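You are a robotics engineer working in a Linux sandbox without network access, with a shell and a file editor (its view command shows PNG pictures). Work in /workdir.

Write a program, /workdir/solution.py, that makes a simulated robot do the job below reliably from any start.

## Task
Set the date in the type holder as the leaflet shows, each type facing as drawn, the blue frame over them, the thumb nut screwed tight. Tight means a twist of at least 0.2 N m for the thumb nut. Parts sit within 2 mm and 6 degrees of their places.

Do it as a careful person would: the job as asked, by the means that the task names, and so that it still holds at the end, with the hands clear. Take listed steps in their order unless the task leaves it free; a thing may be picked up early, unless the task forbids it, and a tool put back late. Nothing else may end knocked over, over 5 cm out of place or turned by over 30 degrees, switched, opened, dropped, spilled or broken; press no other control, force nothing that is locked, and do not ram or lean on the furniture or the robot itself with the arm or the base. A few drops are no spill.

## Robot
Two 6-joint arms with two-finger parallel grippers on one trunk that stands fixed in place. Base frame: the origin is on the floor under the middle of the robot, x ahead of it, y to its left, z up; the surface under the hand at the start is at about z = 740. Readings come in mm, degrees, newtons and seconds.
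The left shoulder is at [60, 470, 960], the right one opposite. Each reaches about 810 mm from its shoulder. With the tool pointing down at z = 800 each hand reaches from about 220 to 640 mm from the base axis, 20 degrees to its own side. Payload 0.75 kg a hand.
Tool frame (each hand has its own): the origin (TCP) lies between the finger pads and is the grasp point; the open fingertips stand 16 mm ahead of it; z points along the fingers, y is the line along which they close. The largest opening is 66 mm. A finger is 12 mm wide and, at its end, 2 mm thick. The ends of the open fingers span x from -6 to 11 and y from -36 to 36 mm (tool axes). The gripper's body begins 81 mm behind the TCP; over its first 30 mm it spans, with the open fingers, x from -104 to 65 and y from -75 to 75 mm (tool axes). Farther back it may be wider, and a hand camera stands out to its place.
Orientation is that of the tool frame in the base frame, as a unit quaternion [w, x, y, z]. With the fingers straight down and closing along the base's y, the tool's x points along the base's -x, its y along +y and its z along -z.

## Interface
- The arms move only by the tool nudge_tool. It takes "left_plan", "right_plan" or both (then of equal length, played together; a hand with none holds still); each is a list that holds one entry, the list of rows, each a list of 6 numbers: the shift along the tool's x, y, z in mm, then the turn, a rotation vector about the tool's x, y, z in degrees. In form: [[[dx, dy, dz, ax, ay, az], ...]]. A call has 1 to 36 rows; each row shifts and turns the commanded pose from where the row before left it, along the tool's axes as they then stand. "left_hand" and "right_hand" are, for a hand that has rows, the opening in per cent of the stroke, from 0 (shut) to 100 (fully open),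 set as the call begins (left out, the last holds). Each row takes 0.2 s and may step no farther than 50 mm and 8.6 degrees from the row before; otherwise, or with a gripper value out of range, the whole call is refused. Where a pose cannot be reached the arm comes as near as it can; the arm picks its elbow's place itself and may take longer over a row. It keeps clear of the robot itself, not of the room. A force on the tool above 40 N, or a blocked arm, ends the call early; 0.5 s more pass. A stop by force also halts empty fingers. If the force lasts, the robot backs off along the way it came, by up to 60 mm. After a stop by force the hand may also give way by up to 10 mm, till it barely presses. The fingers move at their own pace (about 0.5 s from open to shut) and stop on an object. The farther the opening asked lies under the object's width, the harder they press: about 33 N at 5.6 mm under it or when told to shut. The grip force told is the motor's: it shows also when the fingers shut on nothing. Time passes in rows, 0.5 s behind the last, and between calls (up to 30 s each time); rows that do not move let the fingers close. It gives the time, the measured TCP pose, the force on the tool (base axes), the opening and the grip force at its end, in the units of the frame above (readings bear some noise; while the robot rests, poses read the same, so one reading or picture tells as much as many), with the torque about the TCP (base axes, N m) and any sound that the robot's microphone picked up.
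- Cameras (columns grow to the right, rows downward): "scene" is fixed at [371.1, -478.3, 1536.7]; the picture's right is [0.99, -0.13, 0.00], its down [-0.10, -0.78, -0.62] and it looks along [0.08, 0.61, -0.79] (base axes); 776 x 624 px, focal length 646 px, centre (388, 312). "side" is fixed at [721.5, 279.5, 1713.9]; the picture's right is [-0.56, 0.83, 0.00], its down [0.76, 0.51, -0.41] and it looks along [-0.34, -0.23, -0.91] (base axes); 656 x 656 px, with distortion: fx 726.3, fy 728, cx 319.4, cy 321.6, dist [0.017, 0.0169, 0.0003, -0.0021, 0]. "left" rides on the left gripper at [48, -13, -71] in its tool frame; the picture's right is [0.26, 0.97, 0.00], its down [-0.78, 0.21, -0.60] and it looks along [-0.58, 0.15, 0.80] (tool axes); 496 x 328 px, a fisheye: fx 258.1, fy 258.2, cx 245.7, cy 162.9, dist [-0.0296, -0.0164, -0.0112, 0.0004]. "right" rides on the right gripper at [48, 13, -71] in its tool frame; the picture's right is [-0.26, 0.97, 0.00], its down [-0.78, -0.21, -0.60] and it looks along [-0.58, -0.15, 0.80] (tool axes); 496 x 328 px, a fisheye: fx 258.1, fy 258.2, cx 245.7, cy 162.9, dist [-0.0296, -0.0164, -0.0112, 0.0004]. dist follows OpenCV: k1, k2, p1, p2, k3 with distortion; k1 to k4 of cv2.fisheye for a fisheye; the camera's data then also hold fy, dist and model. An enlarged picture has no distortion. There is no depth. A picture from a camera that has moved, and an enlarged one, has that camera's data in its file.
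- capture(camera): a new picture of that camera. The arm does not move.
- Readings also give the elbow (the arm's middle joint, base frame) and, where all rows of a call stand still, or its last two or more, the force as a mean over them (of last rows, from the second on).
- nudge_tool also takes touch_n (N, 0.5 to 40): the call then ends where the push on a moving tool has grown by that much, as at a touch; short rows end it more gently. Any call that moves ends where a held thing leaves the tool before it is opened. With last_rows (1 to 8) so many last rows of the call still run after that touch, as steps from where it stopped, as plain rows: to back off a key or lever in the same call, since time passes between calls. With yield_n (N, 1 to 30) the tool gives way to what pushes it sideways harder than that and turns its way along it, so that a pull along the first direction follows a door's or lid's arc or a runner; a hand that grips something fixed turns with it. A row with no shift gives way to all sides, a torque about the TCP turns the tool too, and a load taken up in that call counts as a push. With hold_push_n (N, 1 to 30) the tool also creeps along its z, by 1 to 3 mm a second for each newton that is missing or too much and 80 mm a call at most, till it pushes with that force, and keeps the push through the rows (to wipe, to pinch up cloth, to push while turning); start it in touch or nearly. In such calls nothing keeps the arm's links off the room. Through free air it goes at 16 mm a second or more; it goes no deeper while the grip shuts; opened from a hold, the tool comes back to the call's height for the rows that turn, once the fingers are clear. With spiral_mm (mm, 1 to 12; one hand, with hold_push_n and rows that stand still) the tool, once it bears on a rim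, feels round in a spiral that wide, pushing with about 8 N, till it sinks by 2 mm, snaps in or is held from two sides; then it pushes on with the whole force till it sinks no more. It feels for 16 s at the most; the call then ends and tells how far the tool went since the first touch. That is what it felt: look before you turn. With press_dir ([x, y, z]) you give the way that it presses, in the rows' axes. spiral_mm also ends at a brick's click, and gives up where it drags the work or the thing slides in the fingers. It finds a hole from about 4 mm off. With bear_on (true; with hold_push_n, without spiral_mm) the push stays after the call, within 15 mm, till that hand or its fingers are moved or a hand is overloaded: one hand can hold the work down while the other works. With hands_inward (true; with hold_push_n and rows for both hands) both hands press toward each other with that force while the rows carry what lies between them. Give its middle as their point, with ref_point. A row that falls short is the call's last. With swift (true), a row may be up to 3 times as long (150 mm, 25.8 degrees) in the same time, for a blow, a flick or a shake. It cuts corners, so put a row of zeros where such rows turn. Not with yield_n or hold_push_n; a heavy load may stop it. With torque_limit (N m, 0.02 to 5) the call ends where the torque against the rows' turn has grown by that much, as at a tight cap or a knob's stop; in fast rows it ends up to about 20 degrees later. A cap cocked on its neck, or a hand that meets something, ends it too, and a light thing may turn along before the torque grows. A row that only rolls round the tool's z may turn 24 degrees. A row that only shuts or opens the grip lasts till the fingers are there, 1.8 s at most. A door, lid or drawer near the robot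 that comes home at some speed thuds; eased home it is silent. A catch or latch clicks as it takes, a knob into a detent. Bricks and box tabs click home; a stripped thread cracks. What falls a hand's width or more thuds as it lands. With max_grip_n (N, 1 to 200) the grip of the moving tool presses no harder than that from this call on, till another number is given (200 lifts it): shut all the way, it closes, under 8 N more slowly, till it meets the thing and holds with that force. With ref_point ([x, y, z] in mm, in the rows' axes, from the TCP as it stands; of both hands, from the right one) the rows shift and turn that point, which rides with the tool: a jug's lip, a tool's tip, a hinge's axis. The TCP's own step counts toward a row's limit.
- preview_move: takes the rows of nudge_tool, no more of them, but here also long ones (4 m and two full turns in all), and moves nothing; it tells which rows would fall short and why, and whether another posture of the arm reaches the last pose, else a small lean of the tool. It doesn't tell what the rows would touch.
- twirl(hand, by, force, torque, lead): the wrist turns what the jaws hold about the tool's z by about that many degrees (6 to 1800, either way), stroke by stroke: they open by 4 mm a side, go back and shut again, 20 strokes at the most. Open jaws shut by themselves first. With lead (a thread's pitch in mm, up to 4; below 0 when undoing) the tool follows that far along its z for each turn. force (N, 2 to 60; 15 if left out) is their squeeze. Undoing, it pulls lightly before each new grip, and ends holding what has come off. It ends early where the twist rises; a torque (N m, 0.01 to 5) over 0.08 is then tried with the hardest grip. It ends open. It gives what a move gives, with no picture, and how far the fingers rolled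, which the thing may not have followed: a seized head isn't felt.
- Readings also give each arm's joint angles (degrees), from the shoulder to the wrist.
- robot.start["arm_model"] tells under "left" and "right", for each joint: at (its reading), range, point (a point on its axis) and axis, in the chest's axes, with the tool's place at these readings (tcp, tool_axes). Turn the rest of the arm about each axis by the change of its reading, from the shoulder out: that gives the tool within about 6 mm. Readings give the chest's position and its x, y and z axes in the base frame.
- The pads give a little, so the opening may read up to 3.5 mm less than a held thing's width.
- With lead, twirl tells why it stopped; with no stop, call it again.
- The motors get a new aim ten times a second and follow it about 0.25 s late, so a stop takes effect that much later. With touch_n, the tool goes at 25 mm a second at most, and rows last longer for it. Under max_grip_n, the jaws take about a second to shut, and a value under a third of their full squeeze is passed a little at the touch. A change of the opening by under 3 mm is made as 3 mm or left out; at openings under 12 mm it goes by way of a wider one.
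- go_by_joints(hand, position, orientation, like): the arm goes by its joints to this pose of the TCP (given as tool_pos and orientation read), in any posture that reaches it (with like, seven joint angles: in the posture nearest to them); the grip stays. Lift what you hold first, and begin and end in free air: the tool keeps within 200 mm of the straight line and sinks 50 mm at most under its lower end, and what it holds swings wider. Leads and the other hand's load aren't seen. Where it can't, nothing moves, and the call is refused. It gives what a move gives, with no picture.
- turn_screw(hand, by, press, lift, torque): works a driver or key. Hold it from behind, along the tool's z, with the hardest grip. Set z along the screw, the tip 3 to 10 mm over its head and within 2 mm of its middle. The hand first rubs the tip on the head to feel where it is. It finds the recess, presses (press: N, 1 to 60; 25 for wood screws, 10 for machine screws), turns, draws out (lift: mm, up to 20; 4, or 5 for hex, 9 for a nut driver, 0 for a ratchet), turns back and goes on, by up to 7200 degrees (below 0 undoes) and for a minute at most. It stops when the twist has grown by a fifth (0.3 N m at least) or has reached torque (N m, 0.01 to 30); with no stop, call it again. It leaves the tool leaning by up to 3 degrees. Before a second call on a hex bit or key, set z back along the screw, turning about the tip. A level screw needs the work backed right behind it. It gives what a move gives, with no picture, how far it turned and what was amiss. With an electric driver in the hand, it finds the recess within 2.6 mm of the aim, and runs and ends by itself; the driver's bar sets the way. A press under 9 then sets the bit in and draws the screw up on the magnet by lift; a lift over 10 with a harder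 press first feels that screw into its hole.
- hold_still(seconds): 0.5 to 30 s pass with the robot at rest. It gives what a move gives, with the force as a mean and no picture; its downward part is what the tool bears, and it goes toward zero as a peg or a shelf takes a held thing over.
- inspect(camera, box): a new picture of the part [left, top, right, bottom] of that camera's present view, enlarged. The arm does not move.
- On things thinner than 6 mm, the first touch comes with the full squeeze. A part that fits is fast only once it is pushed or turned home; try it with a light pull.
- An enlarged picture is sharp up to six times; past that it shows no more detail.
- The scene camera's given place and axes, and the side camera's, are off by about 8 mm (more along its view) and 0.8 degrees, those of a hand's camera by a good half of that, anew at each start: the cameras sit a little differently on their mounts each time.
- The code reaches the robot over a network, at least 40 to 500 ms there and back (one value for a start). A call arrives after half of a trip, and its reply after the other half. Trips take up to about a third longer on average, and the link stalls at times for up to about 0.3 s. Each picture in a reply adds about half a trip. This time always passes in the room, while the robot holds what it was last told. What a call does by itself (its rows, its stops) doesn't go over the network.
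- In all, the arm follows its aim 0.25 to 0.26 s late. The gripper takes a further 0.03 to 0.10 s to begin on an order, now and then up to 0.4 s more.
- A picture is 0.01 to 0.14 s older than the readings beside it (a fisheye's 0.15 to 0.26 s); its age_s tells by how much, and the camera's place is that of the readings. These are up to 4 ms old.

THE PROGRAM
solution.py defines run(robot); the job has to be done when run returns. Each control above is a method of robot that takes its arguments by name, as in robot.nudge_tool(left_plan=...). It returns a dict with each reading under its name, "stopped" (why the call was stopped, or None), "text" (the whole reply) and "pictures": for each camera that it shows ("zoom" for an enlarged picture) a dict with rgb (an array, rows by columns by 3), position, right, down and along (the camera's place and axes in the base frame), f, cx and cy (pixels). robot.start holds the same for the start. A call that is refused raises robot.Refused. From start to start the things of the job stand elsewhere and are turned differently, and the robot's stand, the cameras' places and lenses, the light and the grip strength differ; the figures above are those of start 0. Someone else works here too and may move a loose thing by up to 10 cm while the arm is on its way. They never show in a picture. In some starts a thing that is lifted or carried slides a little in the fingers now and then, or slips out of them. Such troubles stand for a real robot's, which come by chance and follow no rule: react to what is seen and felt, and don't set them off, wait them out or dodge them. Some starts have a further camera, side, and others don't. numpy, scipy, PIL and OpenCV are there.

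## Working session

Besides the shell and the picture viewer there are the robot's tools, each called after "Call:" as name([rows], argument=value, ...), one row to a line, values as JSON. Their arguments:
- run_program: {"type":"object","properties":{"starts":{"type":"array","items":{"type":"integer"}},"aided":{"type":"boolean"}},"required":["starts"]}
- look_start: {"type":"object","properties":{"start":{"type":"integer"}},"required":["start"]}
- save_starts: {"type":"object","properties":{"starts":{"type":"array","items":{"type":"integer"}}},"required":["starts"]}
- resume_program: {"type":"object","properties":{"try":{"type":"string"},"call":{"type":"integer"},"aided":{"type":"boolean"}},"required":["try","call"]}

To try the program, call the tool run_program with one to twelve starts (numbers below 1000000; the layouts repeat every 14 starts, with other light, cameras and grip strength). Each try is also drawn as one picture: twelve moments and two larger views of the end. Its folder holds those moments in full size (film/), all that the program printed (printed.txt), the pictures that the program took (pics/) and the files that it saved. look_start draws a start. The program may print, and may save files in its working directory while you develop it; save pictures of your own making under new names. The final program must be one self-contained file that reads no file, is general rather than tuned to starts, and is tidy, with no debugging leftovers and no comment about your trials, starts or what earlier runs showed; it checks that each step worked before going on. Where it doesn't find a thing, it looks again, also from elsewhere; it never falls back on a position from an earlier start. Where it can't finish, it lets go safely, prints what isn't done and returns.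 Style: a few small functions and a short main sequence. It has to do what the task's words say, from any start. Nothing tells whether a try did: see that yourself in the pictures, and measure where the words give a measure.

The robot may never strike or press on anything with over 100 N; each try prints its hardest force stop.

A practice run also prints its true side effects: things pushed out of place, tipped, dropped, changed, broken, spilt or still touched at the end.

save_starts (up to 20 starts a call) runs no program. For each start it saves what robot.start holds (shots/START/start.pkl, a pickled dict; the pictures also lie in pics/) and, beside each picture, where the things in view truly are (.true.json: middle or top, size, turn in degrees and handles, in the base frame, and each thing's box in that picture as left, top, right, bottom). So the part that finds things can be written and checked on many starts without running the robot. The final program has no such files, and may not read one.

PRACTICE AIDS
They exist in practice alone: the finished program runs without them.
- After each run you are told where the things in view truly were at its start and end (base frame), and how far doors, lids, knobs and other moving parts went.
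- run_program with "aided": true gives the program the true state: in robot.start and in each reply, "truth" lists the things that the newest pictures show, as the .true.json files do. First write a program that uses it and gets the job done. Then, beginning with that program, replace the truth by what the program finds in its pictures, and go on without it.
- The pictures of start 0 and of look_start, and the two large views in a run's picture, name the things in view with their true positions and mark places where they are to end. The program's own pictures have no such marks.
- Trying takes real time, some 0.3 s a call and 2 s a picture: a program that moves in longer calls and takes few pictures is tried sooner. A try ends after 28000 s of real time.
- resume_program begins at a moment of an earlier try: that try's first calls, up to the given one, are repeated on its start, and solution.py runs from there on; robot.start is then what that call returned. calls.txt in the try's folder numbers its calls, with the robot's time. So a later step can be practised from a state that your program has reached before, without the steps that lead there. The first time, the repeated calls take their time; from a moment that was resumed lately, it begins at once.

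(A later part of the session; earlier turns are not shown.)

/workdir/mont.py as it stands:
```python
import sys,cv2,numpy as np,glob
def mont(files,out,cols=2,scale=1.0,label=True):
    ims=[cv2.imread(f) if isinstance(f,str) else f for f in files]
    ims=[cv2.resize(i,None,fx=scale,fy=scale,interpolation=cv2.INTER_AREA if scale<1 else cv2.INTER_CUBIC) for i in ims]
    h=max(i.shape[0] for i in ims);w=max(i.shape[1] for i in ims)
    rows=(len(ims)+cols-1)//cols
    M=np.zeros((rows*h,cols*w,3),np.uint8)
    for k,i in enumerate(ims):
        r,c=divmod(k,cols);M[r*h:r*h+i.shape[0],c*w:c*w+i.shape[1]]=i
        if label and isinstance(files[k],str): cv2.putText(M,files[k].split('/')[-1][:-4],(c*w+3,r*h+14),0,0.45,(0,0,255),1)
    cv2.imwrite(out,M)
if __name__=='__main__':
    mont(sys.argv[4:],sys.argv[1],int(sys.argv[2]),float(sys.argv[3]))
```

```bash
cd /workdir; for s in 154 158 159 160; do echo == $s; grep "MOVE\|FAILED\|DROP" runs/057_start$s/log.txt | cut -c1-220; done
```

```text
== 154
[31] MOVE 0 set_down TYPE 2 [ 340.5 -185.3  754.5] right 7.37 0.00 19.30 [ 350.   20.  740.   -0.   -0. -100.]
[34] FAILED a part is not where it was
[61] MOVE 0 set_down TYPE 2 [ 343.1 -231.3  754.5] right 8.74 0.00 19.30 [350.  20. 740.   0.   0.  80.]
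[97] MOVE 0 set_down TYPE 2 [595.9 -91.6 754.5] right 62.24 30.00 19.30 [350.  20. 740.   0.   0. -40.]
[120] FAILED the part did not come down on the table
[157] MOVE 0 fit TYPE 2 [360.   77.8 754.5] left 5.05 0.00 19.30 [44.5  0.  12.   0.   0.   0. ]
[186] MOVE 1 fit TYPE 7 [484.  200.5 754.5] left 19.07 0.00 19.30 [26.  0. 12.  0.  0.  0.]
[224] MOVE 2 set_down TYPE 1 [ 618.6 -168.6  754.5] right 52.81 20.00 19.30 [310.   0. 740.   0.   0.   0.]
[253] MOVE 2 fit TYPE 1 [315.3  55.1 754.5] left 22.80 0.00 19.30 [-1.1  0.  12.   0.   0.   0. ]
[288] MOVE 3 fit TYPE 2 [356.   54.6 754.5] left 19.05 0.00 19.30 [-19.6   0.   12.    0.    0.    0. ]
[320] MOVE 4 set_down TYPE K [431.4  12.6 754.5] right 9.65 10.00 19.30 [350.  20. 740.   0.   0.   0.]
[323] FAILED a part is not where it was
[349] MOVE 4 set_down TYPE K [426.4 -44.1 754.5] right 19.08 0.00 19.30 [330.   0. 740.   0.   0.  20.]
[362] DROP TYPE [393.5 -25.7 787.3]
[364] FAILED dropped on purpose
[393] MOVE 4 set_down TYPE K [395.  -30.2 754.5] right 18.05 0.00 19.30 [330.   0. 740.   0.   0.  20.]
[424] MOVE 4 fit TYPE K [339.7  61.  754.5] left 1.20 0.00 19.30 [-44.6   0.   12.    0.    0.    0. ]
[461] MOVE 5 fit FRAME None [467.4 444.8 758.5] left 20.00 0.00 41.40 [ 0.  0. 25.  0.  0.  0.]
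[499] MOVE 6 set_down NUT None [620.6 118.1 746. ] left 103.09 30.00 27 [550. 220. 740.   0.   0.  60.]
[525] MOVE 6 fit NUT None [560.4 224.9 746. ] left 21.58 0.00 27 [ 88.    0.   37.7   0.    0.  -30. ]
== 158
[30] MOVE 0 fit TYPE 2 [ 483.7 -409.9  754.5] right 1.20 0.00 19.30 [44.5  0.  12.   0.   0.   0. ]
[63] MOVE 1 set_down TYPE 7 [560.2  29.3 754.5] left 56.76 50.00 15.40 [490. 100. 740.   0.   0. 100.]
[66] FAILED a part is not where it was
[91] MOVE 1 set_down TYPE 7 [568.7 -20.8 754.5] right 82.29 50.00 15.40 [450.  80. 740.   0.   0. 180.]
[111] FAILED the hand did not get to the part
[136] MOVE 1 set_down TYPE 7 [568.2 -21.7 754.5] right 90.36 40.00 15.10 [450.  60. 740.   0.   0. 180.]
[168] MOVE 1 fit TYPE 7 [461.3  59.7 754.5] left 19.05 0.00 19.30 [26.  0. 12.  0.  0.  0.]
[202] MOVE 2 fit TYPE 1 [ 395.9 -284.7  754.5] right 20.35 0.00 19.30 [-1.1  0.  12.   0.   0.   0. ]
[215] DROP TYPE [ 382.5 -103.6  796.4]
[217] FAILED dropped on purpose
[243] MOVE 2 fit TYPE 1 [ 379.4 -104.5  754.5] right 44.17 0.00 19.30 [-1.1  0.  12.   0.   0.   0. ]
[282] MOVE 3 fit TYPE 2 [ 421.1 -100.5  754.5] right 30.68 0.00 19.30 [-19.6   0.   12.    0.    0.    0. ]
[314] MOVE 4 fit TYPE K [ 317.5 -252.6  754.5] right 11.06 0.00 19.30 [-44.6   0.   12.    0.    0.    0. ]
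[351] MOVE 5 fit FRAME None [485.1 250.8 758.5] left 24.43 0.00 41.40 [  0.   0.  25.   0.   0. 180.]
[367] DROP FRAME [345.8  22.7 814.1]
[369] FAILED dropped on purpose
[393] MOVE 5 fit FRAME None [394.3  45.3 742.5] left 51.72 0.00 41.40 [  0.   0.  25.   0.   0. 180.]
[425] MOVE 6 set_down NUT None [611.2  94.3 746. ] left 84.32 30.00 27 [450. -60. 740.   0.   0. -40.]
[451] MOVE 6 fit NUT None [457.7 -69.3 746. ] right 12.00 0.00 27 [  88.     0.    37.7   -0.    -0.  -150. ]
[464] DROP NUT [426.8 -68.6 798.1]
[466] FAILED dropped on purpose
[489] MOVE 6 fit NUT None [427.5 -68.4 746. ] right 12.00 0.00 27 [  88.     0.    37.7   -0.    -0.  -150. ]
== 159
[30] MOVE 0 fit TYPE 2 [350.8 -73.9 754.5] left 23.00 0.00 19.30 [44.5  0.  12.   0.   0.   0. ]
[43] DROP TYPE [460.9  19.9 791.2]
[45] FAILED dropped on purpose
[113] MOVE 0 set_down TYPE 2 [ 664.5 -236.5  754.5] right 34.41 30.00 19.30 [330.  40. 740.   0.   0. 100.]
[116] FAILED a part is not where it was
[148] MOVE 0 set_down TYPE 2 [ 650.2 -214.4  754.5] right 30.77 20.00 19.30 [ 330.  -60.  740.   -0.   -0. -160.]
[163] DROP TYPE [337.3 -60.1 794.1]
[165] FAILED dropped on purpose
[195] MOVE 0 set_down TYPE None [400.6   1.2 753.8] left 76.33 26.55 15.40 [350.   46.1 745.9  25.    0.    0. ]
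[232] MOVE 0 fit TYPE 2 [366.3  55.5 754.5] left 2.89 0.00 19.30 [44.5  0.  12.   0.   0.   0. ]
[271] MOVE 1 fit TYPE 7 [572.4  99.8 754.5] left 59.75 10.00 19.30 [26.  0. 12.  0.  0.  0.]
[288] DROP TYPE [505.4  75.3 794.5]
[290] FAILED dropped on purpose
[319] MOVE 1 set_down TYPE 7 [507.5  76.  775. ] left 118.47 40.00 19.30 [ 350.   40.  740.   -0.   -0. -100.]
[353] MOVE 1 fit TYPE 7 [366.3  41.  754.5] left 19.05 0.00 19.30 [26.  0. 12.  0.  0.  0.]
[397] MOVE 2 set_down TYPE 1 [622.5  27.4 754.5] left 61.44 40.00 15.40 [410.   0. 740.   0.   0.   0.]
[421] MOVE 2 fit TYPE 1 [420.2  -4.6 754.5] left 14.85 0.00 19.30 [-1.1  0.  12.   0.   0.   0. ]
[457] MOVE 3 set_down TYPE None [ 470.  -191.2  754.3] right 122.99 48.65 15.40 [375.3 -43.1 745.9 -22.7 -13.1  59. ]
[466] FAILED a part is not where it was
[492] MOVE 3 set_down TYPE 2 [ 356.9 -100.7  748. ] right 255.79 0.00 27.40 [370.  -54.5 748.  -69.3  69.3  69.3]
[524] MOVE 3 set_down TYPE None [375.6 -37.3 748. ] left 62.52 30.00 19.30 [350.7  44.2 742.3  14.8  12.4 -99.2]
[556] MOVE 3 fit TYPE 2 [367.7  48.5 754.5] left 19.05 0.00 19.30 [-19.6   0.   12.    0.    0.    0. ]
[591] MOVE 4 set_down TYPE K [ 468.8 -216.5  754.5] right 7.27 0.00 19.30 [ 370.  -40.  740.   -0.   -0. -100.]
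[616] MOVE 4 fit TYPE K [368.4 -52.8 754.5] left 12.51 0.00 19.30 [-44.6   0.   12.    0.    0.    0. ]
[653] MOVE 5 fit FRAME None [590.1 333.6 758.5] left 20.00 0.00 41.40 [ 0.  0. 25.  0.  0.  0.]
[701] MOVE 6 drag shape None [492.9 131.8 760.5] left 4.02 0.00 47.60 [478.3 129.3 740.   -0.   -0.  -89.2]
[735] MOVE 6 fit NUT None [387.  117.6 746. ] left 12.00 0.00 27 [ 88.    0.   37.7   0.    0.  -30. ]
[745] FAILED a part is not where it was
[767] MOVE 6 fit NUT None [391.  122.3 746. ] left 12.00 0.00 27 [  88.     0.    37.7   -0.    -0.  -150. ]
[775] FAILED a part is not where it was
[797] MOVE 6 fit NUT None [390.9 122.  746. ] left 12.00 0.00 27 [ 88.    0.   37.7   0.    0.  180. ]
[806] FAILED a part is not where it was
[828] MOVE 6 fit NUT None [390.8 122.5 746. ] left 12.00 0.00 27 [ 88.    0.   37.7  -0.   -0.  -90. ]
== 160
[32] MOVE 0 set_down TYPE 2 [ 621.3 -163.2  754.5] right 23.70 20.00 19.30 [ 370.    0.  740.   -0.   -0. -100.]
[60] MOVE 0 fit TYPE 2 [360.9  12.6 754.5] left 1.20 0.00 19.30 [44.5  0.  12.   0.   0.   0. ]
[94] MOVE 1 set_down TYPE 7 [ 338.3 -133.7  754.5] right 26.46 0.00 19.30 [370.   0. 740.   0.   0.   0.]
[109] DROP TYPE [370.2 -25.7 795. ]
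[111] FAILED dropped on purpose
[141] MOVE 1 set_down TYPE 7 [ 265.3 -100.8  754.5] right 64.08 30.00 15.40 [ 350.   40.  740.   -0.   -0. -160.]
[157] DROP TYPE [295.5 -38.6 792.3]
[159] FAILED dropped on purpose
[187] FAILED there is no way to reach the part and its seat
[205] MOVE 1 set_down TYPE 7 [ 222.8 -141.8  754.5] right 193.13 50.00 19.30 [350.  40. 740.   0.   0. -60.]
[219] DROP TYPE [299.7 -50.8 794.2]
[221] FAILED dropped on purpose
[250] FAILED there is no way to reach the part and its seat
[267] FAILED there is no way to reach the part and its seat
[284] FAILED there is no way to reach the part and its seat
[301] FAILED there is no way to reach the part and its seat
[318] FAILED there is no way to reach the part and its seat
[335] FAILED there is no way to reach the part and its seat
[352] FAILED there is no way to reach the part and its seat
[369] FAILED there is no way to reach the part and its seat
[386] FAILED there is no way to reach the part and its seat
[403] FAILED there is no way to reach the part and its seat
[420] FAILED there is no way to reach the part and its seat
[437] FAILED there is no way to reach the part and its seat
```

```bash
cd /workdir; awk '/^\[735\] MOVE/,/^\[845\]/' runs/057_start159/log.txt | grep -v examine | cut -c1-240 | head -70; echo; awk '/^\[97\] MOVE/,/^\[157\]/' runs/057_start154/log.txt | cut -c1-240 | head -40; echo;  awk '/^\[91\] MOVE/,/^\[136\]/' runs/057_start158/log.txt | cut -c1-240 | head -20
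```

```text
[735] MOVE 6 fit NUT None [387.  117.6 746. ] left 12.00 0.00 27 [ 88.    0.   37.7   0.    0.  -30. ]
[738] sight 230 left NUT 0.83 gap 49.90 in tool [ 7.   0.  88.3] moved [ 1.8  2.4 -1.1 -0.  -0.  -0.2]
[740] sight 231 left NUT 0.67 gap 49.90 in tool [ 3.1  0.6 45.8] moved [-0.  -0.   0.1 -0.  -0.  -0.2]
[745] sight 232 left NUT 0.58 gap 41.70 in tool [ 1.8 -0.3 23.7] moved [ 0.1 -0.1  0.2  0.   0.   0. ]
[745] FAILED a part is not where it was
[760] sight 242 left shape 0.87 gap 65.90 in tool [-23.5   2.8 127.5]
[760] BEARING left 0.87 22.90 0.00 112.18 [  5.9 -33.6  -0.7] [-2.5  0.7 -2.3]
[764] LOOK left [367.9 106.6 856.  -46.6 173.9   0. ]
[767] MOVE 6 fit NUT None [391.  122.3 746. ] left 12.00 0.00 27 [  88.     0.    37.7   -0.    -0.  -150. ]
[770] sight 244 left NUT 0.77 gap 49.90 in tool [-2.5  0.1 89.9] moved [ 0.  -1.6 -1.1  0.   0.  -0. ]
[772] sight 245 left NUT 0.64 gap 49.90 in tool [-1.  -0.2 43.2] moved [-0.4 -0.2  0.6 -0.   0.  -0.2]
[775] sight 246 left NUT 0.59 gap 41.70 in tool [-0.9 -1.1 21.1] moved [-0.   0.  -0.1 -0.  -0.  -0.3]
[775] FAILED a part is not where it was
[790] sight 256 left shape 0.85 gap 65.90 in tool [-20.6   2.3 125.2]
[790] BEARING left 0.85 22.90 0.00 112.18 [  6.6 -33.4  -1.1] [-2.6  1.1 -2.3]
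[794] LOOK left [367.9 106.6 856.  -46.6 173.9   0. ]
[797] MOVE 6 fit NUT None [390.9 122.  746. ] left 12.00 0.00 27 [ 88.    0.   37.7   0.    0.  180. ]
[800] sight 258 left NUT 0.71 gap 49.90 in tool [ 0.3 -3.1 88.6] moved [ 0.1 -0.6 -1.4  0.   0.   0. ]
[802] sight 259 left NUT 0.66 gap 49.90 in tool [ 0.4 -2.6 44.5] moved [ 0.2 -0.1  0.6 -0.   0.  -0.3]
[806] sight 260 left NUT 0.60 gap 41.70 in tool [-0.8 -1.5 21.9] moved [-0.  -0.3 -0.4 -0.   0.   0.1]
[806] FAILED a part is not where it was
[821] sight 270 left shape 0.88 gap 65.90 in tool [-23.6   1.2 129.5]
[821] BEARING left 0.88 22.90 0.00 112.18 [  5.3 -33.8  -0.3] [-2.4  0.2 -2.3]
[825] LOOK left [367.9 106.6 856.  -46.6 173.9   0. ]
[828] MOVE 6 fit NUT None [390.8 122.5 746. ] left 12.00 0.00 27 [ 88.    0.   37.7  -0.   -0.  -90. ]
[831] sight 272 left NUT 0.83 gap 49.90 in tool [-3.3  0.9 87.3] moved [-1.1 -2.8 -0.7  0.  -0.  -0.1]
[833] sight 273 left NUT 0.67 gap 49.90 in tool [ 1.2  0.3 42.5] moved [-0.3 -0.   0.7 -0.   0.  -0.3]
[836] sight 274 left NUT 0.61 gap 41.70 in tool [-0.7  0.3 20.5] moved [-0.5  0.2  0.1  0.  -0.  -0.2]
[842] grip 25.70 27 [-0.6  0.7 -1.1  0.4 -0.  -0.1]
[846] load 275 left NUT 0.79 gap 25.70 in tool [ 0.6  0.1 21.8]
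[846] sight 276 left shape 0.83 gap 25.70 in tool [-92.7   1.7  95.8] moved [-0.1  2.5 -0.4  0.  -0.   0.6]
[849] load 277 left NUT 0.84 gap 25.70 in tool [ 1.   0.  21.1]
[849] sight 278 left shape 0.85 gap 25.70 in tool [-88.4   0.7  90.2] moved [ 0.3  0.1 -0.3 -0.  -0.  -0.1]
[849] hover 30 [-0.8  1.2  1.6  0.1  0.   0.6]
[853] load 279 left NUT 0.81 gap 25.70 in tool [ 1.4 -0.1 20.7]
[853] sight 280 left shape 0.85 gap 25.70 in tool [-85.3   0.5  65.2] moved [-0.  -1.6  1.3 -0.   0.  -0.2]
[853] hover 8 [-0.2 -1.3 -1.3 -0.1 -0.   0.6]
[856] press -0.85 [ 0.6 -1.2 -0.9 -0.5 -0.2 -0.1]
[865] sight 281 left shape 0.85 gap 41.00 in tool [-90.1   0.6 127.2] moved [-0.7  0.7 -0.2  0.  -0.   0.1]
[867] sight 282 left shape 0.86 gap 41.00 in tool [-87.   -0.9  78.4] moved [ 0.2 -0.1 -0.3  0.   0.  -0.3]
[869] sight 283 left NUT 0.79 gap 41.00 in tool [ 0.4  1.7 40.7] moved [ -0.6   0.3  -1.5   0.    0.  -11.9]
[876] stroke 6.18 False 25.00 130.81 [468.   74.4 796.3] [0.8, 0.1, 0.0]
[880] sight 284 left NUT 0.72 gap 41.00 in tool [-3.5  1.6 23.9] moved [ 0.1 -0.2 -1.   0.  -0.   7.8]
[885] stroke 5.18 False 25.00 152.99 [467.1  74.8 795.4] [-2.2, 0.8, -0.6]
[890] sight 285 left NUT 0.83 gap 41.00 in tool [-3.3  1.4 24.3] moved [-0.3  0.2 -0.9  0.   0.   7.4]
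[897] stroke 4.27 False 26.90 145.58 [466.   74.8 795.8] [-3.7, 3.0, -0.2]
[902] sight 286 left NUT 0.80 gap 41.00 in tool [-3.   1.5 25.2] moved [-1.5  0.  -1.1  0.  -0.  14. ]
[909] stroke 3.13 False 25.00 131.37 [460.1  74.8 793.5] [-5.7, 2.7, -0.3]
[913] sight 287 left NUT 0.80 gap 41.00 in tool [-2.9  2.1 20.4] moved [ -3.6   0.4  -1.    0.    0.  -10.3]
[920] stroke 2.15 False 25.00 142.49 [458.8  75.5 791.5] [-5.2, 3.0, 0.1]
[925] sight 288 left NUT 0.75 gap 41.00 in tool [-2.3  1.  19.7] moved [ -2.7   0.2  -1.1   0.    0.  -11.8]
[930] stroke 1.08 False 25.00 153.49 [456.8  76.2 790.9] [0.8, -2.8, -0.7]
[935] sight 289 left NUT 0.79 gap 41.00 in tool [-2.9  2.1 22.1] moved [ -1.8   0.4  -0.8   0.    0.  -11.1]
[938] REPLY nudge_tool stopped in row 23 (left hand): the torque grew by the amount asked; the commanded pose is now the measured one
[938] stroke 0.24 True 25.00 22.24 [452.4  74.8 789.9] [-0.7, 1.3, 0.2]
[943] sight 290 left NUT 0.79 gap 41.00 in tool [-3.2 -0.4 19.7] moved [-6.5  1.2 -0.7  0.  -0.  -2.6]
[949] nip 0.11 [0.0, 0.33, 0.36, 0.39] [25.7, 25.7, 25.7, 26.1] 33.20
[950] DONE 7

[97] MOVE 0 set_down TYPE 2 [595.9 -91.6 754.5] right 62.24 30.00 19.30 [350.  20. 740.   0.   0. -40.]
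[100] sight 42 right TYPE 0.82 gap 42.00 in tool [-18.2  -1.3  97.7] moved [-4.9  0.3 -0.2 -0.  -0.   0.2]
[102] sight 43 right TYPE 0.91 gap 42.00 in tool [-6.5 -1.  58.9] moved [ 0.3  1.  -0.2 -3.1 -0.2 -0.6]
[107] sight 44 right TYPE 0.92 gap 34.00 in tool [-9.3  0.2 36.2] moved [-0.1  0.6 -0.3 -0.6 -0.8  0.2]
[112] grip 19.20 19.30 [ 1.4 -1.9 -1.2  0.4  0.2  0.5]
[116] load 45 right TYPE 0.93 gap 19.20 in tool [-10.   -1.4  34.3]
[120] set down 7 22.62
[120] FAILED the part did not come down on the table
[126] load 46 right TYPE 0.95 gap 19.30 in tool [-9.5 -1.  33.8]
[128] set down 7 -5.25
[129] set down 14 -6.15
[135] examine 47 LEAFLET 1.00 None [796.  149.6 765.5   2.    0.7 -75.6]
[136] examine 48 shape 0.99 None [388.9  81.5 766.9  -0.   -1.5 174.1]
[137] examine 49 FRAME 0.88 None [461.5 386.  790.5  -0.7  -0.6 105.4]
[138] examine 50 BOARD 0.97 None [ 511.4 -121.1  761.8    0.6   -1.1   89.8]
[139] examine 51 TYPE 1.03 2 [362.7  31.9 760.4   1.1   0.6 -83.4]
[140] examine 52 TYPE 1.27 1 [ 611.7 -186.9  759.6    1.2    1.3 -118. ]
[141] examine 53 TYPE 1.27 3 [ 541.4 -117.3  766.4    1.1    0.7  -90.2]
[142] examine 54 TYPE 1.24 K [429.  -10.  759.5   1.2  -0.9  61.9]
[143] examine 55 TYPE 1.28 5 [483.2 -47.4 767.4   1.1   0.8 -90.2]
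[144] examine 56 TYPE 1.20 7 [479.6 167.  763.9   1.5  -1.   54.2]
[145] examine 57 NUT 0.90 None [609.9  79.5 769.9   1.9  -0.7  14.9]
[148] sight 58 right shape 0.36 gap 66.00 in tool [ 10.4   3.8 116.4]
[148] BEARING right 0.36 51.87 20.00 112.18 [0. 0. 0.] [0. 0. 0.]
[151] examine 59 TYPE 1.04 2 [362.7  31.9 760.4   1.1   0.6 -83.5]
[153] LOOK left [347.4  84.5 914.5  90.  155.9  -0. ]
[155] examine 60 TYPE 1.04 2 [359.7  78.3 741.8   0.1  -0.5  81.9]
[156] examine 61 TYPE 1.26 2 [367.   58.8 740.1  -0.2  -0.2 -83.4]
[157] MOVE 0 fit TYPE 2 [360.   77.8 754.5] left 5.05 0.00 19.30 [44.5  0.  12.   0.   0.   0. ]

[91] MOVE 1 set_down TYPE 7 [568.7 -20.8 754.5] right 82.29 50.00 15.40 [450.  80. 740.   0.   0. 180.]
[94] sight 41 right TYPE 0.98 gap 38.10 in tool [14.9  6.6 81. ] moved [-1.6  5.4  8.7 -1.4 -1.4  0.7]
[96] sight 42 right TYPE 0.86 gap 38.10 in tool [10.1  1.2 48.3] moved [-0.9  0.8  0.3 -0.5  1.  -0.6]
[101] sight 43 right TYPE 0.89 gap 29.90 in tool [12.4  1.7 27. ] moved [ 1.1 -0.8 -0.6 -0.7  1.4 -3.3]
[111] FAILED the hand did not get to the part
[115] examine 44 LEAFLET 1.00 None [770.4  36.2 750.3   0.4  -0.1 -80.9]
[116] examine 45 shape 0.98 None [323.3  -8.5 749.1   0.3  -0.2 -69.1]
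[117] examine 46 FRAME 1.00 None [477.2 228.2 769.5  -0.4   0.3 120.6]
[118] examine 47 BOARD 0.80 None [ 508.1 -252.2  746.6    0.3   -2.5   91.4]
[119] examine 48 TYPE 1.21 K [ 313.6 -263.9  753.    -0.8   -0.1    9. ]
[120] examine 49 TYPE 1.24 1 [ 389.6 -296.1  754.1   -0.5    0.1  -46.6]
[121] examine 50 TYPE 1.29 3 [ 534.3 -255.9  759.7   -0.    -0.4  -89.9]
[122] examine 51 TYPE 1.29 5 [ 475.4 -187.   759.7    0.1   -0.3  -89.8]
[123] examine 52 TYPE 1.26 2 [ 414.9 -115.   753.     0.3   -0.3 -111.9]
[124] examine 53 TYPE 1.29 7 [567.  -35.7 750.9  -0.3  -0.5  86.5]
[125] examine 54 NUT 0.93 None [597.   68.9 757.9   0.4  -0.5  -4.9]
[128] sight 55 right shape 0.98 gap 66.00 in tool [-24.6  -2.  126.4]
[128] BEARING right 0.98 26.53 0.00 112.18 [-0.9  3.3  3.3] [ 2.1  2.2 -3. ]
[132] LOOK right [524.5 -51.2 850.3 -41.5 155.1   7.3]
[134] examine 56 TYPE 1.28 7 [568.1 -22.1 740.3  -1.2   0.4  86.8]
```

```bash
cd /workdir; cat dev/p2_vision.py
```

```text
# ---------------------------------------------------------------- pictures

class Picture:
    """A picture with its camera's pose (x to the right, y down, z along the view)."""

    def __init__(self, data, pose=None):
        self.rgb, self.f = data["rgb"], float(data["f"])
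        self.focal = np.array([self.f, data.get("fy", self.f)])
        self.centre = np.array([data["cx"], data["cy"]]) - 0.5
        self.size = np.array(self.rgb.shape[1::-1])
        self.fisheye, self.dist = data.get("model") == "fisheye", np.array(data.get("dist", np.zeros(5)), float)
        if pose is None:
            axes = Rotation.from_matrix(np.array([data["right"], data["down"], data["along"]]).T)
            pose = as_pose(np.r_[data["position"], axes.as_rotvec(degrees=True)])
        self.pose = pose
        self.tone = cv2.GaussianBlur(np.sqrt(self.rgb.astype(np.float32) * 255), (0, 0), 0.8)

    @property
    def eye(self):
        return self.pose[:3, 3]

    def pixels(self, points):
        X = (points - self.eye) @ self.pose[:3, :3]
        side, k = norm(X[..., :2]) + 1e-9, self.dist
        if self.fisheye:
            a = np.minimum(np.arctan2(side, X[..., 2]), 1.3)
            r = a * (1 + k[0] * a ** 2 + k[1] * a ** 4 + k[2] * a ** 6 + k[3] * a ** 8)
        else:
            r = np.minimum(side / np.maximum(X[..., 2], 1e-3), 5)
            r = r * (1 + k[0] * np.minimum(r, 1) ** 2 + k[1] * np.minimum(r, 1) ** 4)
        return X[..., :2] * (r / side)[..., None] * self.focal + self.centre

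    def ray(self, pixel):
        way = unit(np.r_[(pixel - self.centre) / self.focal, 1])
        for _ in range(30):
            miss = (pixel - self.pixels(self.eye + self.pose[:3, :3] @ way)) / self.focal
            way = unit(way + np.r_[miss, 0] * 0.8)
        return self.pose[:3, :3] @ way

    def on_level(self, pixel, z):
        ray = self.ray(pixel)
        return self.eye + ray * (z - self.eye[2]) / min(ray[2], -1e-3)

    def shows(self, pixels, border=4):
        return ((pixels > border) & (pixels < self.size - border - 1)).all(-1)

    def scale(self, point):
        """Pixels for each mm at a point."""
        return self.f / norm(point - self.eye)


def sample(image, pixels):
    """The image's values at an array (rows x columns x 2) of pixels."""
    pixels = pixels.astype(np.float32)
    return cv2.remap(image, pixels[..., 0], pixels[..., 1], cv2.INTER_CUBIC, borderMode=cv2.BORDER_REPLICATE)


def outline(picture, shape, pose, blockers=()):
    """The shape's edge points that should show in the picture, their pixels and the edges' normals there."""
    points, ways = shape.seen_from(carry(inv(pose), [picture.eye])[0])
    world = carry(pose, points)
    pixels = picture.pixels(world)
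    tangent = picture.pixels(world + 0.1 * ways @ pose[:3, :3].T) - pixels
    keep = picture.shows(pixels) & (norm(tangent) > 0.015 * picture.scale(world))
    for thing in blockers:
        keep[keep] = ~thing.hides(world[keep], picture.eye)
    return points[keep], pixels[keep], unit(tangent[keep])[:, ::-1] * [-1, 1]


def nearest_edges(picture, pixels, normals, reach):
    """How far along each normal the picture has a clear edge (nan for none)."""
    step = max(0.5, reach / 16)
    offsets = np.arange(-reach - step, reach + 1.5 * step, step)
    lines = pixels[:, None] + offsets[:, None] * normals[:, None]
    profile = sum(sample(picture.tone, lines + k * normals[:, None, ::-1] * [-1, 1]) for k in (-1.5, 0, 1.5)) / 3
    slope = norm(profile[:, 2:] - profile[:, :-2]) / (2 * step)
    before, peak, after, offsets = slope[:, :-2], slope[:, 1:-1], slope[:, 2:], offsets[2:-2]
    merit = np.sqrt(peak) * np.exp(-1.5 * (offsets / reach) ** 2) * ((peak >= before) & (peak > after) & (peak > 2.5))
    best = np.arange(len(pixels)), merit.argmax(1)
    fine = (before - after)[best] / (2 * np.minimum((before - 2 * peak + after)[best], -1e-6))
    return np.where(merit[best] > 0, offsets[best[1]] + step * np.clip(fine, -1, 1), np.nan)


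# How far the six numbers of a pose may be off: as they like, with the tilt known, with the whole turn known.
FREE, LEVEL, PARALLEL = (30, 30, 30, 10, 10, 10), (30, 30, 30, 0.04, 0.04, 10), (30, 30, 30, 0.3, 0.3, 0.3)
NUDGES = np.array([as_pose(v) for v in 0.01 * np.eye(6)])


def fit_edges(picture, shape, pose, blockers, reach, trust=FREE, prior=None):
    """Moves the shape till its edges lie on those of the picture, searching that many pixels wide at first.

    The trust is put in the prior pose, or else the given one. Returns the pose and the share of the edges found.
    """
    first, prior, stiff = pose, pose if prior is None else prior, 1 / np.square(trust)
    for width in np.r_[np.geomspace(reach, 2.5, 6), 2.0, 2.0]:
        points, pixels, normals = outline(picture, shape, pose, blockers)
        if len(points) < 20:
            return first, 0.0
        miss = nearest_edges(picture, pixels, normals, width)
        J = ((picture.pixels(carry(pose @ NUDGES, points)) - pixels) * normals).sum(2).T[np.isfinite(miss)] / 0.01
        miss, step = miss[np.isfinite(miss)], np.zeros(6)
        for _ in range(6):
            weighted = J.T / (1 + ((miss - J @ step) / (0.25 * width)) ** 2)
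            step = np.linalg.solve(weighted @ J + np.diag(stiff), weighted @ miss - stiff * as_vector(inv(prior) @ pose))
        pose = pose @ as_pose(step)
    return pose, np.sum(np.abs(miss - J @ step) < 1.3) / len(points)


def edge_maps(picture, shrink, pad):
    """For each of eight directions, where the shrunken picture has an edge across it."""
    small = cv2.resize(picture.tone, None, fx=1 / shrink, fy=1 / shrink, interpolation=cv2.INTER_AREA)
    gx, gy = cv2.Sobel(small, -1, 1, 0) / 8, cv2.Sobel(small, -1, 0, 1) / 8
    maps = []
    for a in np.arange(8) * np.pi / 8:
        across, slant = norm(gx * np.cos(a) + gy * np.sin(a)), norm(gy * np.cos(a) - gx * np.sin(a))
        edge = np.clip(across - 2 * slant, 0, 8).astype(np.float32)
        maps.append(np.pad(cv2.GaussianBlur(edge, (0, 0), 1.2) - cv2.GaussianBlur(edge, (0, 0), 6), pad))
    return np.array(maps)


def slide_onto_edges(picture, shape, poses, span, blockers=(), keep=3, grain=0.6):
    """Slides each pose up to span mm across the view; returns those that then match the picture's edges best."""
    middle = carry(poses[0], [shape.middle])[0]
    shrink = float(np.clip(picture.scale(middle) * grain, 1, 8))
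    n = int(span * picture.scale(middle) / shrink) + 1
    maps, ranked = edge_maps(picture, shrink, n), []
    for pose in poses:
        points, pixels, normals = (a[::2] for a in outline(picture, shape, pose, blockers))
        if len(points) < 10:
            continue
        bins = np.round(np.arctan2(normals[:, 1], normals[:, 0]) * 8 / np.pi).astype(int) % 8
        cells = np.minimum(((pixels + 0.5) / shrink).astype(int), np.array(maps.shape[:0:-1]) - 2 * n - 1)
        score = sum(maps[k, v:v + 2 * n + 1, u:u + 2 * n + 1] for k, (u, v) in zip(bins, cells))
        v, u = np.unravel_index(score.argmax(), score.shape)
        ranked.append((score[v, u] / np.sqrt(len(points)), pose, points, pixels + shrink * np.array([u - n, v - n])))
    ranked.sort(key=lambda entry: -entry[0])
    return [pose_for_pixels(picture, *entry[1:]) for entry in ranked[:keep]], shrink


def pose_for_pixels(picture, pose, points, pixels):
    """The pose near the given one that puts the points at those pixels."""
    for _ in range(3):
        now = picture.pixels(carry(pose, points))
        J = (picture.pixels(carry(pose @ NUDGES, points)) - now).reshape(6, -1).T / 0.01
        pose = pose @ as_pose(np.linalg.solve(J.T @ J + np.diag([0.01] * 3 + [5.0] * 3), J.T @ (pixels - now).ravel()))
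    return pose


def fits(picture, shape, poses, span, blockers=(), keep=3, grain=0.6, trust=FREE, prior=None):
    """Poses near these that fit the picture, each with the share of its edges that were found, the best first."""
    starts, shrink = slide_onto_edges(picture, shape, poses, span, blockers, keep, grain)
    results = [fit_edges(picture, shape, start, blockers, 3 * shrink + 2, trust, prior) for start in starts]
    return sorted(results, key=lambda fit: -fit[1]) or [(poses[0], 0.0)]


def locate(picture, shape, pose, span, blockers, trust=FREE):
    """Finds a resting shape within about span mm and a few degrees of a pose; returns as fit_edges does."""
    anchor = [np.vstack([outline(picture, shape, pose)[0], shape.middle]).mean(0)]
    middle = carry(pose, anchor)[0]

    def change(fit):
        return np.r_[carry(fit[0], anchor)[0] - middle, as_vector(fit[0] @ inv(pose))[3:]]

    twists = range(-8, 9, 2) if shape.radius > 50 else (-10, 0, 10)
    poses = [shift(*unit(middle - picture.eye) * depth) @ about(middle, turn(z=a)) @ pose
             for depth in np.linspace(-0.7, 0.7, 5) * span for a in twists]
    found, places = fits(picture, shape, poses, span, blockers, 3 if span < 10 else 6, trust=trust, prior=pose), []
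    for step in map(change, found[:] if span >= 10 else ()):  # a long slide distorts the view, so it only points the way
        place = picture.on_level(picture.pixels(middle + step[:3]), middle[2])
        if len(places) < 3 and all(norm(place - other) > 6 for other in places):
            places.append(place)
            guess = shift(*place - middle) @ about(middle, turn(z=step[5])) @ pose
            found.append(locate(picture, shape, guess, 9, blockers, trust))
    return max(found, key=lambda fit: fit[1] - np.sum(np.square(change(fit) / (120, 120, 40, 25, 25, 80))))


def glyph_template(strokes):
    image = np.zeros((76, 56), np.float32)
    cv2.polylines(image, [np.round(np.array(s) * 4 + [27.5, 37.5]).astype(np.int32) for s in strokes], False, 1.0, 10)
    return cv2.GaussianBlur(image, (0, 0), 1.5)


TEMPLATES = {glyph: glyph_template(strokes) for glyph, strokes in GLYPHS.items()}


def read_glyph(picture, pose, blockers=()):
    """The glyph on a type (None if it can't be read), and its pose turned so that the glyph stands along +y."""
    x, y = np.meshgrid((np.arange(56) - 27.5) / 4, (np.arange(76) - 37.5) / 4)
    face = carry(pose, np.c_[x.ravel(), y.ravel(), np.full(x.size, 29.8)])
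    pixels = picture.pixels(face)
    if unit(picture.eye - face.mean(0)) @ pose[:3, 2] < 0.3 or not picture.shows(pixels, 0).all():
        return None, pose
    shown = np.ones(x.size, bool)
    for thing in blockers:
        shown &= ~thing.hides(face, picture.eye)
    if shown.mean() < 0.7:
        return None, pose
    dark = -sample(picture.tone[..., 0], pixels.reshape(76, 56, 2)).ravel()[shown]
    matches = sorted(((np.corrcoef(dark, template.ravel()[::way][shown])[0, 1], glyph, way)
                      for glyph, template in TEMPLATES.items() for way in (1, -1)), reverse=True)
    match, glyph, way = matches[0]
    if not match > max(0.6, matches[1][0] + 0.06):
        return None, pose
    return glyph, pose @ turn(z=90 - 90 * way)
```

```bash
cd /workdir; python3 mont.py v/a.png 3 1.0 runs/057_start159/o230_sight.jpg runs/057_start159/o231_sight.jpg runs/057_start159/o232_sight.jpg runs/057_start159/o246_sight.jpg runs/057_start159/o260_sight.jpg runs/057_start159/o274_sight.jpg; grep -h "sight .* NUT" runs/05*_start*/log.txt | awk '{print $6}' | sort -n | head -40 | tr '\n' ' '
```

```text
0.58 0.59 0.60 0.61 0.62 0.62 0.62 0.64 0.64 0.64 0.65 0.66 0.66 0.66 0.66 0.67 0.67 0.67 0.67 0.67 0.68 0.68 0.68 0.68 0.69 0.69 0.69 0.70 0.70 0.70 0.70 0.70 0.70 0.70 0.71 0.71 0.71 0.71 0.71 0.71 
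```

View /workdir/v/a.png

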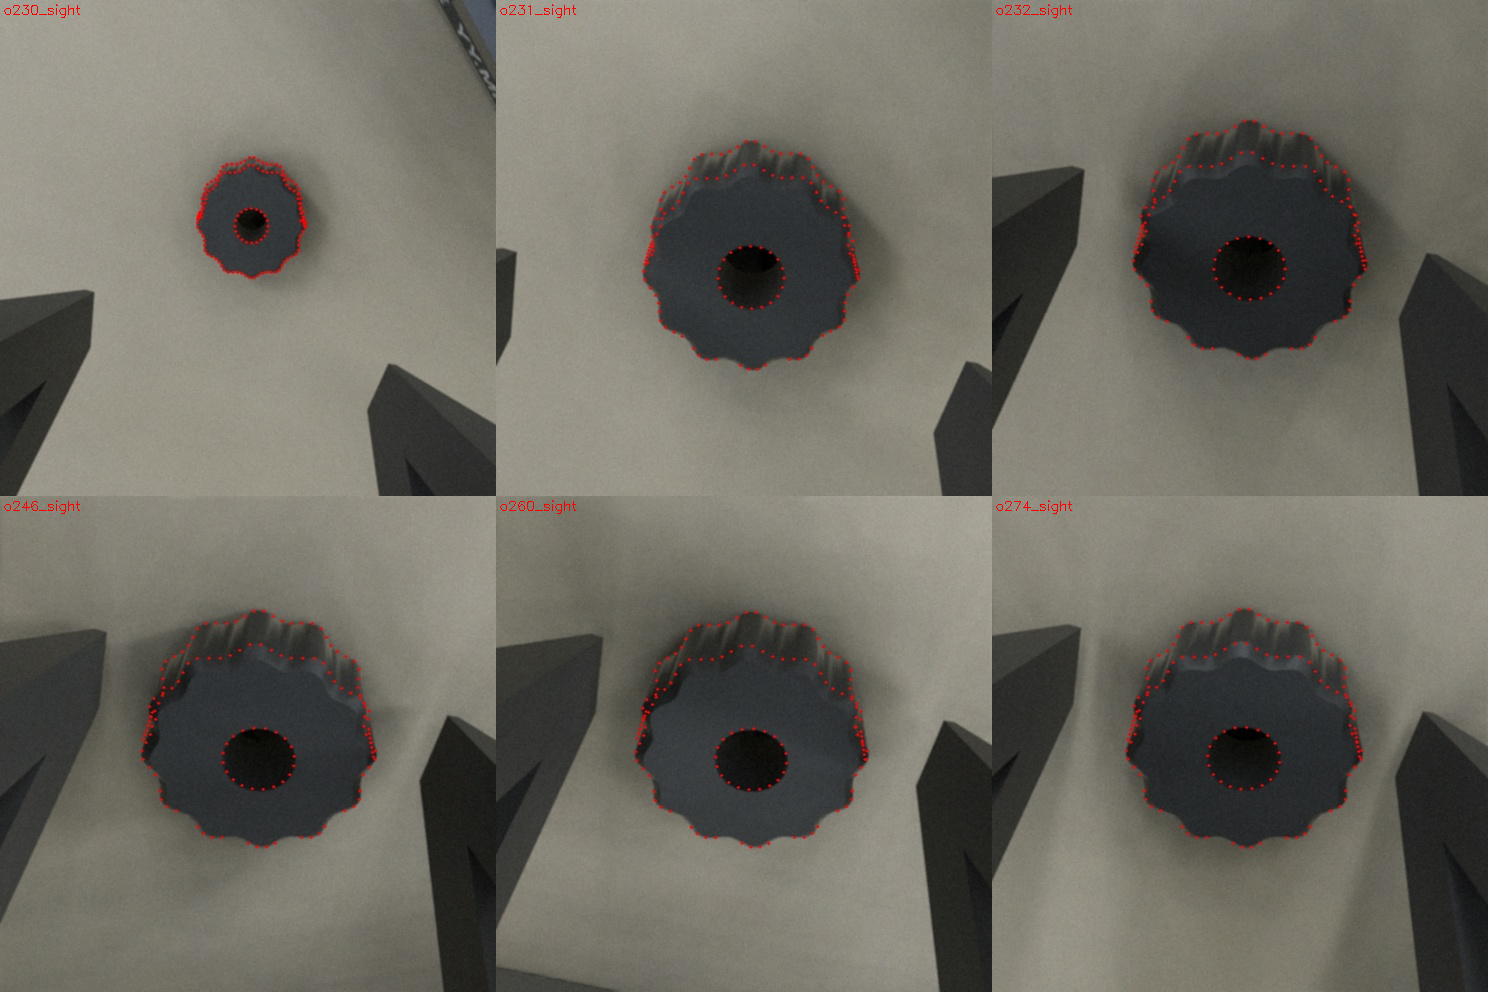

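```bash
cd /workdir; for k in "load .* NUT" "load .* TYPE" "load .* FRAME" "sight .* NUT" "sight .* TYPE" "sight .* FRAME" "sight .* shape"; do echo "$k: n=$(grep -h "$k" runs/0[45]*_start*/log.txt | wc -l)"; grep -h "$k" runs/0[45]*_start*/log.txt | awk '{print $6}' | sort -n | head -45 | tr '\n' ' '; echo; done; grep -h FAILED runs/0[45]*_start*/log.txt | cut -d' ' -f3- | cut -c1-70 | sort | uniq -c | sort -rn
```

```text
load .* NUT: n=144
0.48 0.52 0.54 0.58 0.60 0.63 0.65 0.67 0.70 0.70 0.71 0.71 0.72 0.72 0.72 0.73 0.73 0.74 0.75 0.75 0.75 0.75 0.76 0.76 0.76 0.76 0.77 0.77 0.77 0.77 0.77 0.77 0.78 0.78 0.78 0.78 0.78 0.78 0.78 0.79 0.79 0.79 0.79 0.79 0.79 
load .* TYPE: n=692
0.43 0.44 0.48 0.54 0.57 0.60 0.68 0.70 0.71 0.71 0.72 0.72 0.72 0.72 0.72 0.73 0.74 0.74 0.74 0.75 0.76 0.76 0.77 0.77 0.77 0.78 0.79 0.79 0.79 0.79 0.79 0.79 0.79 0.80 0.80 0.80 0.80 0.80 0.80 0.80 0.81 0.81 0.81 0.81 0.81 
load .* FRAME: n=118
0.86 0.87 0.88 0.88 0.89 0.90 0.91 0.91 0.92 0.92 0.92 0.92 0.93 0.93 0.93 0.93 0.94 0.94 0.94 0.94 0.94 0.95 0.95 0.95 0.95 0.95 0.95 0.96 0.96 0.96 0.96 0.96 0.96 0.96 0.96 0.96 0.96 0.96 0.96 0.96 0.96 0.96 0.96 0.96 0.96 
sight .* NUT: n=516
0.51 0.51 0.52 0.54 0.54 0.55 0.56 0.56 0.56 0.57 0.57 0.57 0.57 0.57 0.57 0.58 0.58 0.58 0.59 0.59 0.60 0.60 0.60 0.60 0.60 0.61 0.61 0.61 0.61 0.61 0.61 0.61 0.61 0.62 0.62 0.62 0.62 0.62 0.62 0.62 0.62 0.62 0.62 0.62 0.63 
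sight .* TYPE: n=1328
0.00 0.00 0.00 0.01 0.01 0.02 0.02 0.03 0.03 0.04 0.08 0.08 0.10 0.16 0.17 0.40 0.42 0.46 0.62 0.63 0.64 0.64 0.64 0.66 0.66 0.66 0.69 0.70 0.70 0.70 0.70 0.71 0.71 0.72 0.72 0.72 0.72 0.74 0.74 0.74 0.74 0.74 0.74 0.74 0.75 
sight .* FRAME: n=178
0.79 0.80 0.80 0.80 0.81 0.81 0.82 0.83 0.84 0.84 0.84 0.84 0.85 0.85 0.85 0.85 0.86 0.86 0.86 0.86 0.87 0.87 0.87 0.87 0.87 0.87 0.87 0.87 0.87 0.88 0.88 0.88 0.88 0.88 0.88 0.88 0.88 0.88 0.88 0.88 0.88 0.89 0.89 0.89 0.89 
sight .* shape: n=1334
0.29 0.31 0.34 0.35 0.36 0.36 0.58 0.64 0.65 0.65 0.66 0.66 0.66 0.66 0.67 0.68 0.69 0.70 0.70 0.70 0.70 0.71 0.71 0.72 0.72 0.72 0.73 0.73 0.73 0.73 0.73 0.73 0.74 0.74 0.74 0.74 0.74 0.74 0.74 0.74 0.74 0.75 0.75 0.75 0.75 
     26 a part is not where it was
     22 the fingers did not close on the part as planned
     18 dropped on purpose
     16 a part was not found
     15 there is no way to reach the part and its seat
      3 the part does not sit in its seat
      3 the part did not come down on the table
      2 the right arm was stopped: stopped in row 7 (right hand): the held thi
      2 the right arm was stopped: stopped in row 6 (right hand): the held thi
      2 the left arm was stopped: stopped in row 6 (left hand): the held thing
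      2 the left arm was stopped: stopped in row 29 (left hand): the held thin
      2 the left arm was stopped: stopped in row 24 (left hand): the held thin
      2 a type is not the one expected
      1 the right arm was stopped: stopped in row 9 (right hand): the held thi
      1 the right arm was stopped: stopped in row 5 (right hand): the held thi
      1 the right arm was stopped: stopped in row 35 (right hand): the held th
      1 the right arm was stopped: stopped in row 10 (right hand): the held th
      1 the nut is upside down
      1 the nut did not get tight
      1 the left arm was stopped: stopped in row 8 (left hand): the held thing
      1 the left arm was stopped: stopped in row 7 (left hand): the held thing
      1 the left arm was stopped: stopped in row 5 (left hand): the held thing
      1 the left arm was stopped: stopped in row 33 (left hand): the held thin
      1 the hand did not get to the part
      1 the hand did not come to rest over the holder
      1 a part has been moved
```

```bash
cd /workdir; grep "sight .* NUT" runs/0[45]*_start*/log.txt | awk '$6<0.61' | cut -c1-190; grep "load .* NUT" runs/0[45]*_start*/log.txt | awk '$6<0.7' | cut -c1-190
```

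```text
runs/041_start67/log.txt:[480] sight 140 left NUT 0.51 gap 50.00 in tool [-10.9  -2.   96.7] moved [ 1.  12.6 -5.9  2.8  2.1  3.1]
runs/041_start69/log.txt:[543] sight 156 right NUT 0.58 gap 40.90 in tool [-2.2 -0.5 38.9] moved [ 0.5 -0.1  0.7 -0.   0.  12.4]
runs/041_start69/log.txt:[555] sight 157 right NUT 0.57 gap 40.90 in tool [ 2.6  1.7 18. ] moved [-1.1 -4.6 -1.1 -0.  -0.   5.2]
runs/041_start69/log.txt:[564] sight 158 right NUT 0.56 gap 40.90 in tool [-0.4  0.1 23. ] moved [ 0.8 -4.6 -0.8 -0.   0.  13.6]
runs/041_start69/log.txt:[595] sight 161 right NUT 0.57 gap 40.90 in tool [-1.7 -0.1 21.1] moved [ -0.2   0.2  -0.3  -0.   -0.  -10.1]
runs/045_start129/log.txt:[552] sight 157 left NUT 0.57 gap 41.40 in tool [ 1.9 -0.8 19.6] moved [ 1.6 -0.1  0.2 -0.   0.   5.1]
runs/045_start129/log.txt:[562] sight 158 left NUT 0.52 gap 41.00 in tool [-1.  -0.5 20.9] moved [ 0.2  0.3  0.3  0.   0.  11.8]
runs/045_start129/log.txt:[569] sight 159 left NUT 0.57 gap 41.00 in tool [ 0.5  1.6 21.1] moved [ -0.3  -0.    0.    0.    0.  -11.2]
runs/045_start129/log.txt:[578] sight 160 left NUT 0.60 gap 41.00 in tool [-1.9 -0.5 22.9] moved [  0.6  -0.6  -0.2  -0.    0.  -10.8]
runs/045_start129/log.txt:[587] sight 161 left NUT 0.57 gap 41.00 in tool [-0.9 -1.1 21.4] moved [  0.2   0.3  -0.2   0.    0.  -13.3]
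runs/045_start129/log.txt:[594] sight 162 left NUT 0.58 gap 41.00 in tool [ 3.  -1.2 19.2] moved [-0.9 -0.3 -0.2  0.   0.   4.3]
runs/045_start129/log.txt:[601] sight 163 left NUT 0.57 gap 41.00 in tool [-1.7 -0.4 20.2] moved [-0.2  0.7  0.5  0.   0.  11.5]
runs/045_start129/log.txt:[610] sight 164 left NUT 0.54 gap 41.00 in tool [-1.4 -1.2 21.2] moved [ 0.4  0.1 -0.2  0.   0.  11.8]
runs/045_start129/log.txt:[618] sight 165 left NUT 0.60 gap 41.00 in tool [ 0.3 -1.6 21.4] moved [  0.1   0.2   0.1  -0.    0.  -11.3]
runs/045_start129/log.txt:[627] sight 166 left NUT 0.55 gap 41.00 in tool [ 0.8 -0.9 20.1] moved [  0.6  -0.7   0.2  -0.    0.  -10. ]
runs/045_start129/log.txt:[635] sight 167 left NUT 0.51 gap 41.00 in tool [-1.3  0.3 19.8] moved [-0.5  0.3 -0.2 -0.   0.   4.6]
runs/045_start129/log.txt:[645] sight 168 left NUT 0.59 gap 41.00 in tool [-1.7 -0.1 20.6] moved [-0.5  0.5  0.1  0.   0.  12. ]
runs/045_start129/log.txt:[655] sight 169 left NUT 0.54 gap 41.00 in tool [-2.6 -0.4 21.7] moved [ 0.6  0.   0.3  0.   0.  12.3]
runs/045_start129/log.txt:[662] sight 170 left NUT 0.60 gap 41.00 in tool [ 1.1  1.4 19.2] moved [ -0.5  -0.8  -0.4   0.    0.  -11.7]
runs/046_start129/log.txt:[686] sight 169 left NUT 0.56 gap 42.20 in tool [ 6.9  1.5 18.9] moved [-1.1 -0.3  1.  -1.2  3.7 -0.2]
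runs/046_start129/log.txt:[717] sight 181 left NUT 0.56 gap 42.20 in tool [ 7.4 -1.7 21.5] moved [-0.7 -0.8  2.7 -1.9  4.8  0.1]
runs/048_start130/log.txt:[371] sight 121 right NUT 0.60 gap 40.90 in tool [ 1.   2.1 40.1] moved [ -0.4  -1.    0.1  -0.   -0.  -12.1]
runs/057_start159/log.txt:[745] sight 232 left NUT 0.58 gap 41.70 in tool [ 1.8 -0.3 23.7] moved [ 0.1 -0.1  0.2  0.   0.   0. ]
runs/057_start159/log.txt:[775] sight 246 left NUT 0.59 gap 41.70 in tool [-0.9 -1.1 21.1] moved [-0.   0.  -0.1 -0.  -0.  -0.3]
runs/057_start159/log.txt:[806] sight 260 left NUT 0.60 gap 41.70 in tool [-0.8 -1.5 21.9] moved [-0.  -0.3 -0.4 -0.   0.   0.1]
runs/044_start129/log.txt:[52] load 18 left NUT 0.58 gap 25.50 in tool [ 6.3 -0.2 17.3]
runs/045_start129/log.txt:[52] load 18 left NUT 0.54 gap 25.10 in tool [10.1 -3.2  9.3]
runs/045_start129/log.txt:[80] load 22 right NUT 0.60 gap 25.50 in tool [ 3.8 -0.2  8.2]
runs/046_start129/log.txt:[52] load 18 left NUT 0.63 gap 25.50 in tool [ 6.4 -0.2 17.2]
runs/046_start129/log.txt:[622] load 151 left NUT 0.52 gap 25.10 in tool [ 1.  -0.2 18.5]
runs/048_start140/log.txt:[513] load 153 left NUT 0.65 gap 25.90 in tool [ 3.6 -0.5 16.8]
runs/048_start140/log.txt:[515] load 155 left NUT 0.67 gap 25.90 in tool [ 1.8 -0.6 18.6]
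runs/057_start155/log.txt:[555] load 186 left NUT 0.48 gap 25.20 in tool [-1.1  0.  20.8]
```

```bash
cd /workdir; python3 mont.py v/a.png 3 1.0 runs/057_start155/o186_load.jpg runs/046_start129/o151_load.jpg runs/045_start129/o018_load.jpg runs/048_start140/o153_load.jpg runs/045_start129/o167_sight.jpg runs/041_start67/o140_sight.jpg; grep -A12 "load 186" runs/057_start155/log.txt | cut -c1-200
```

```text
[555] load 186 left NUT 0.48 gap 25.20 in tool [-1.1  0.  20.8]
[557] set down 7 1.41
[564] examine 187 NUT 0.95 None [481.2  79.6 759.2   0.7   0.2   8.2]
[564] MOVE 6 fit NUT None [476.5  94.3 746. ] left 16.02 0.00 27 [  88.     0.    37.7   -0.    -0.  -150. ]
[567] sight 188 left NUT 0.82 gap 50.00 in tool [ 1.9  1.  86.7] moved [-1.   2.1  1.8 -0.  -0.  -1.1]
[569] sight 189 left NUT 0.67 gap 50.00 in tool [ 1.7  0.5 47. ] moved [-0.   0.4 -1.3 -0.  -0.   0.3]
[573] sight 190 left NUT 0.62 gap 42.20 in tool [ 1.1  0.1 23.2] moved [-0.2  0.6  0.2 -0.  -0.   0.1]
[575] grip 25.20 27 [ 0.8  0.5  2.1 -0.1  0.1 -0.2]
[578] load 191 left NUT 0.84 gap 24.80 in tool [-1.8  0.2 20.2]
[578] SLID [-1.9  0.2  2.8  0.   0.  -7.4]
[578] sight 192 left shape 0.86 gap 24.80 in tool [-88.6   1.1  94.5] moved [ 2.8 -0.4  0.1 -0.  -0.   0.6]
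[580] load 193 left NUT 0.83 gap 24.80 in tool [-1.5  0.  19.9]
[580] sight 194 left shape 0.90 gap 24.80 in tool [-89.3  11.7  87.6] moved [-1.9 -0.1  0.3 -0.  -0.  -0.7]
```

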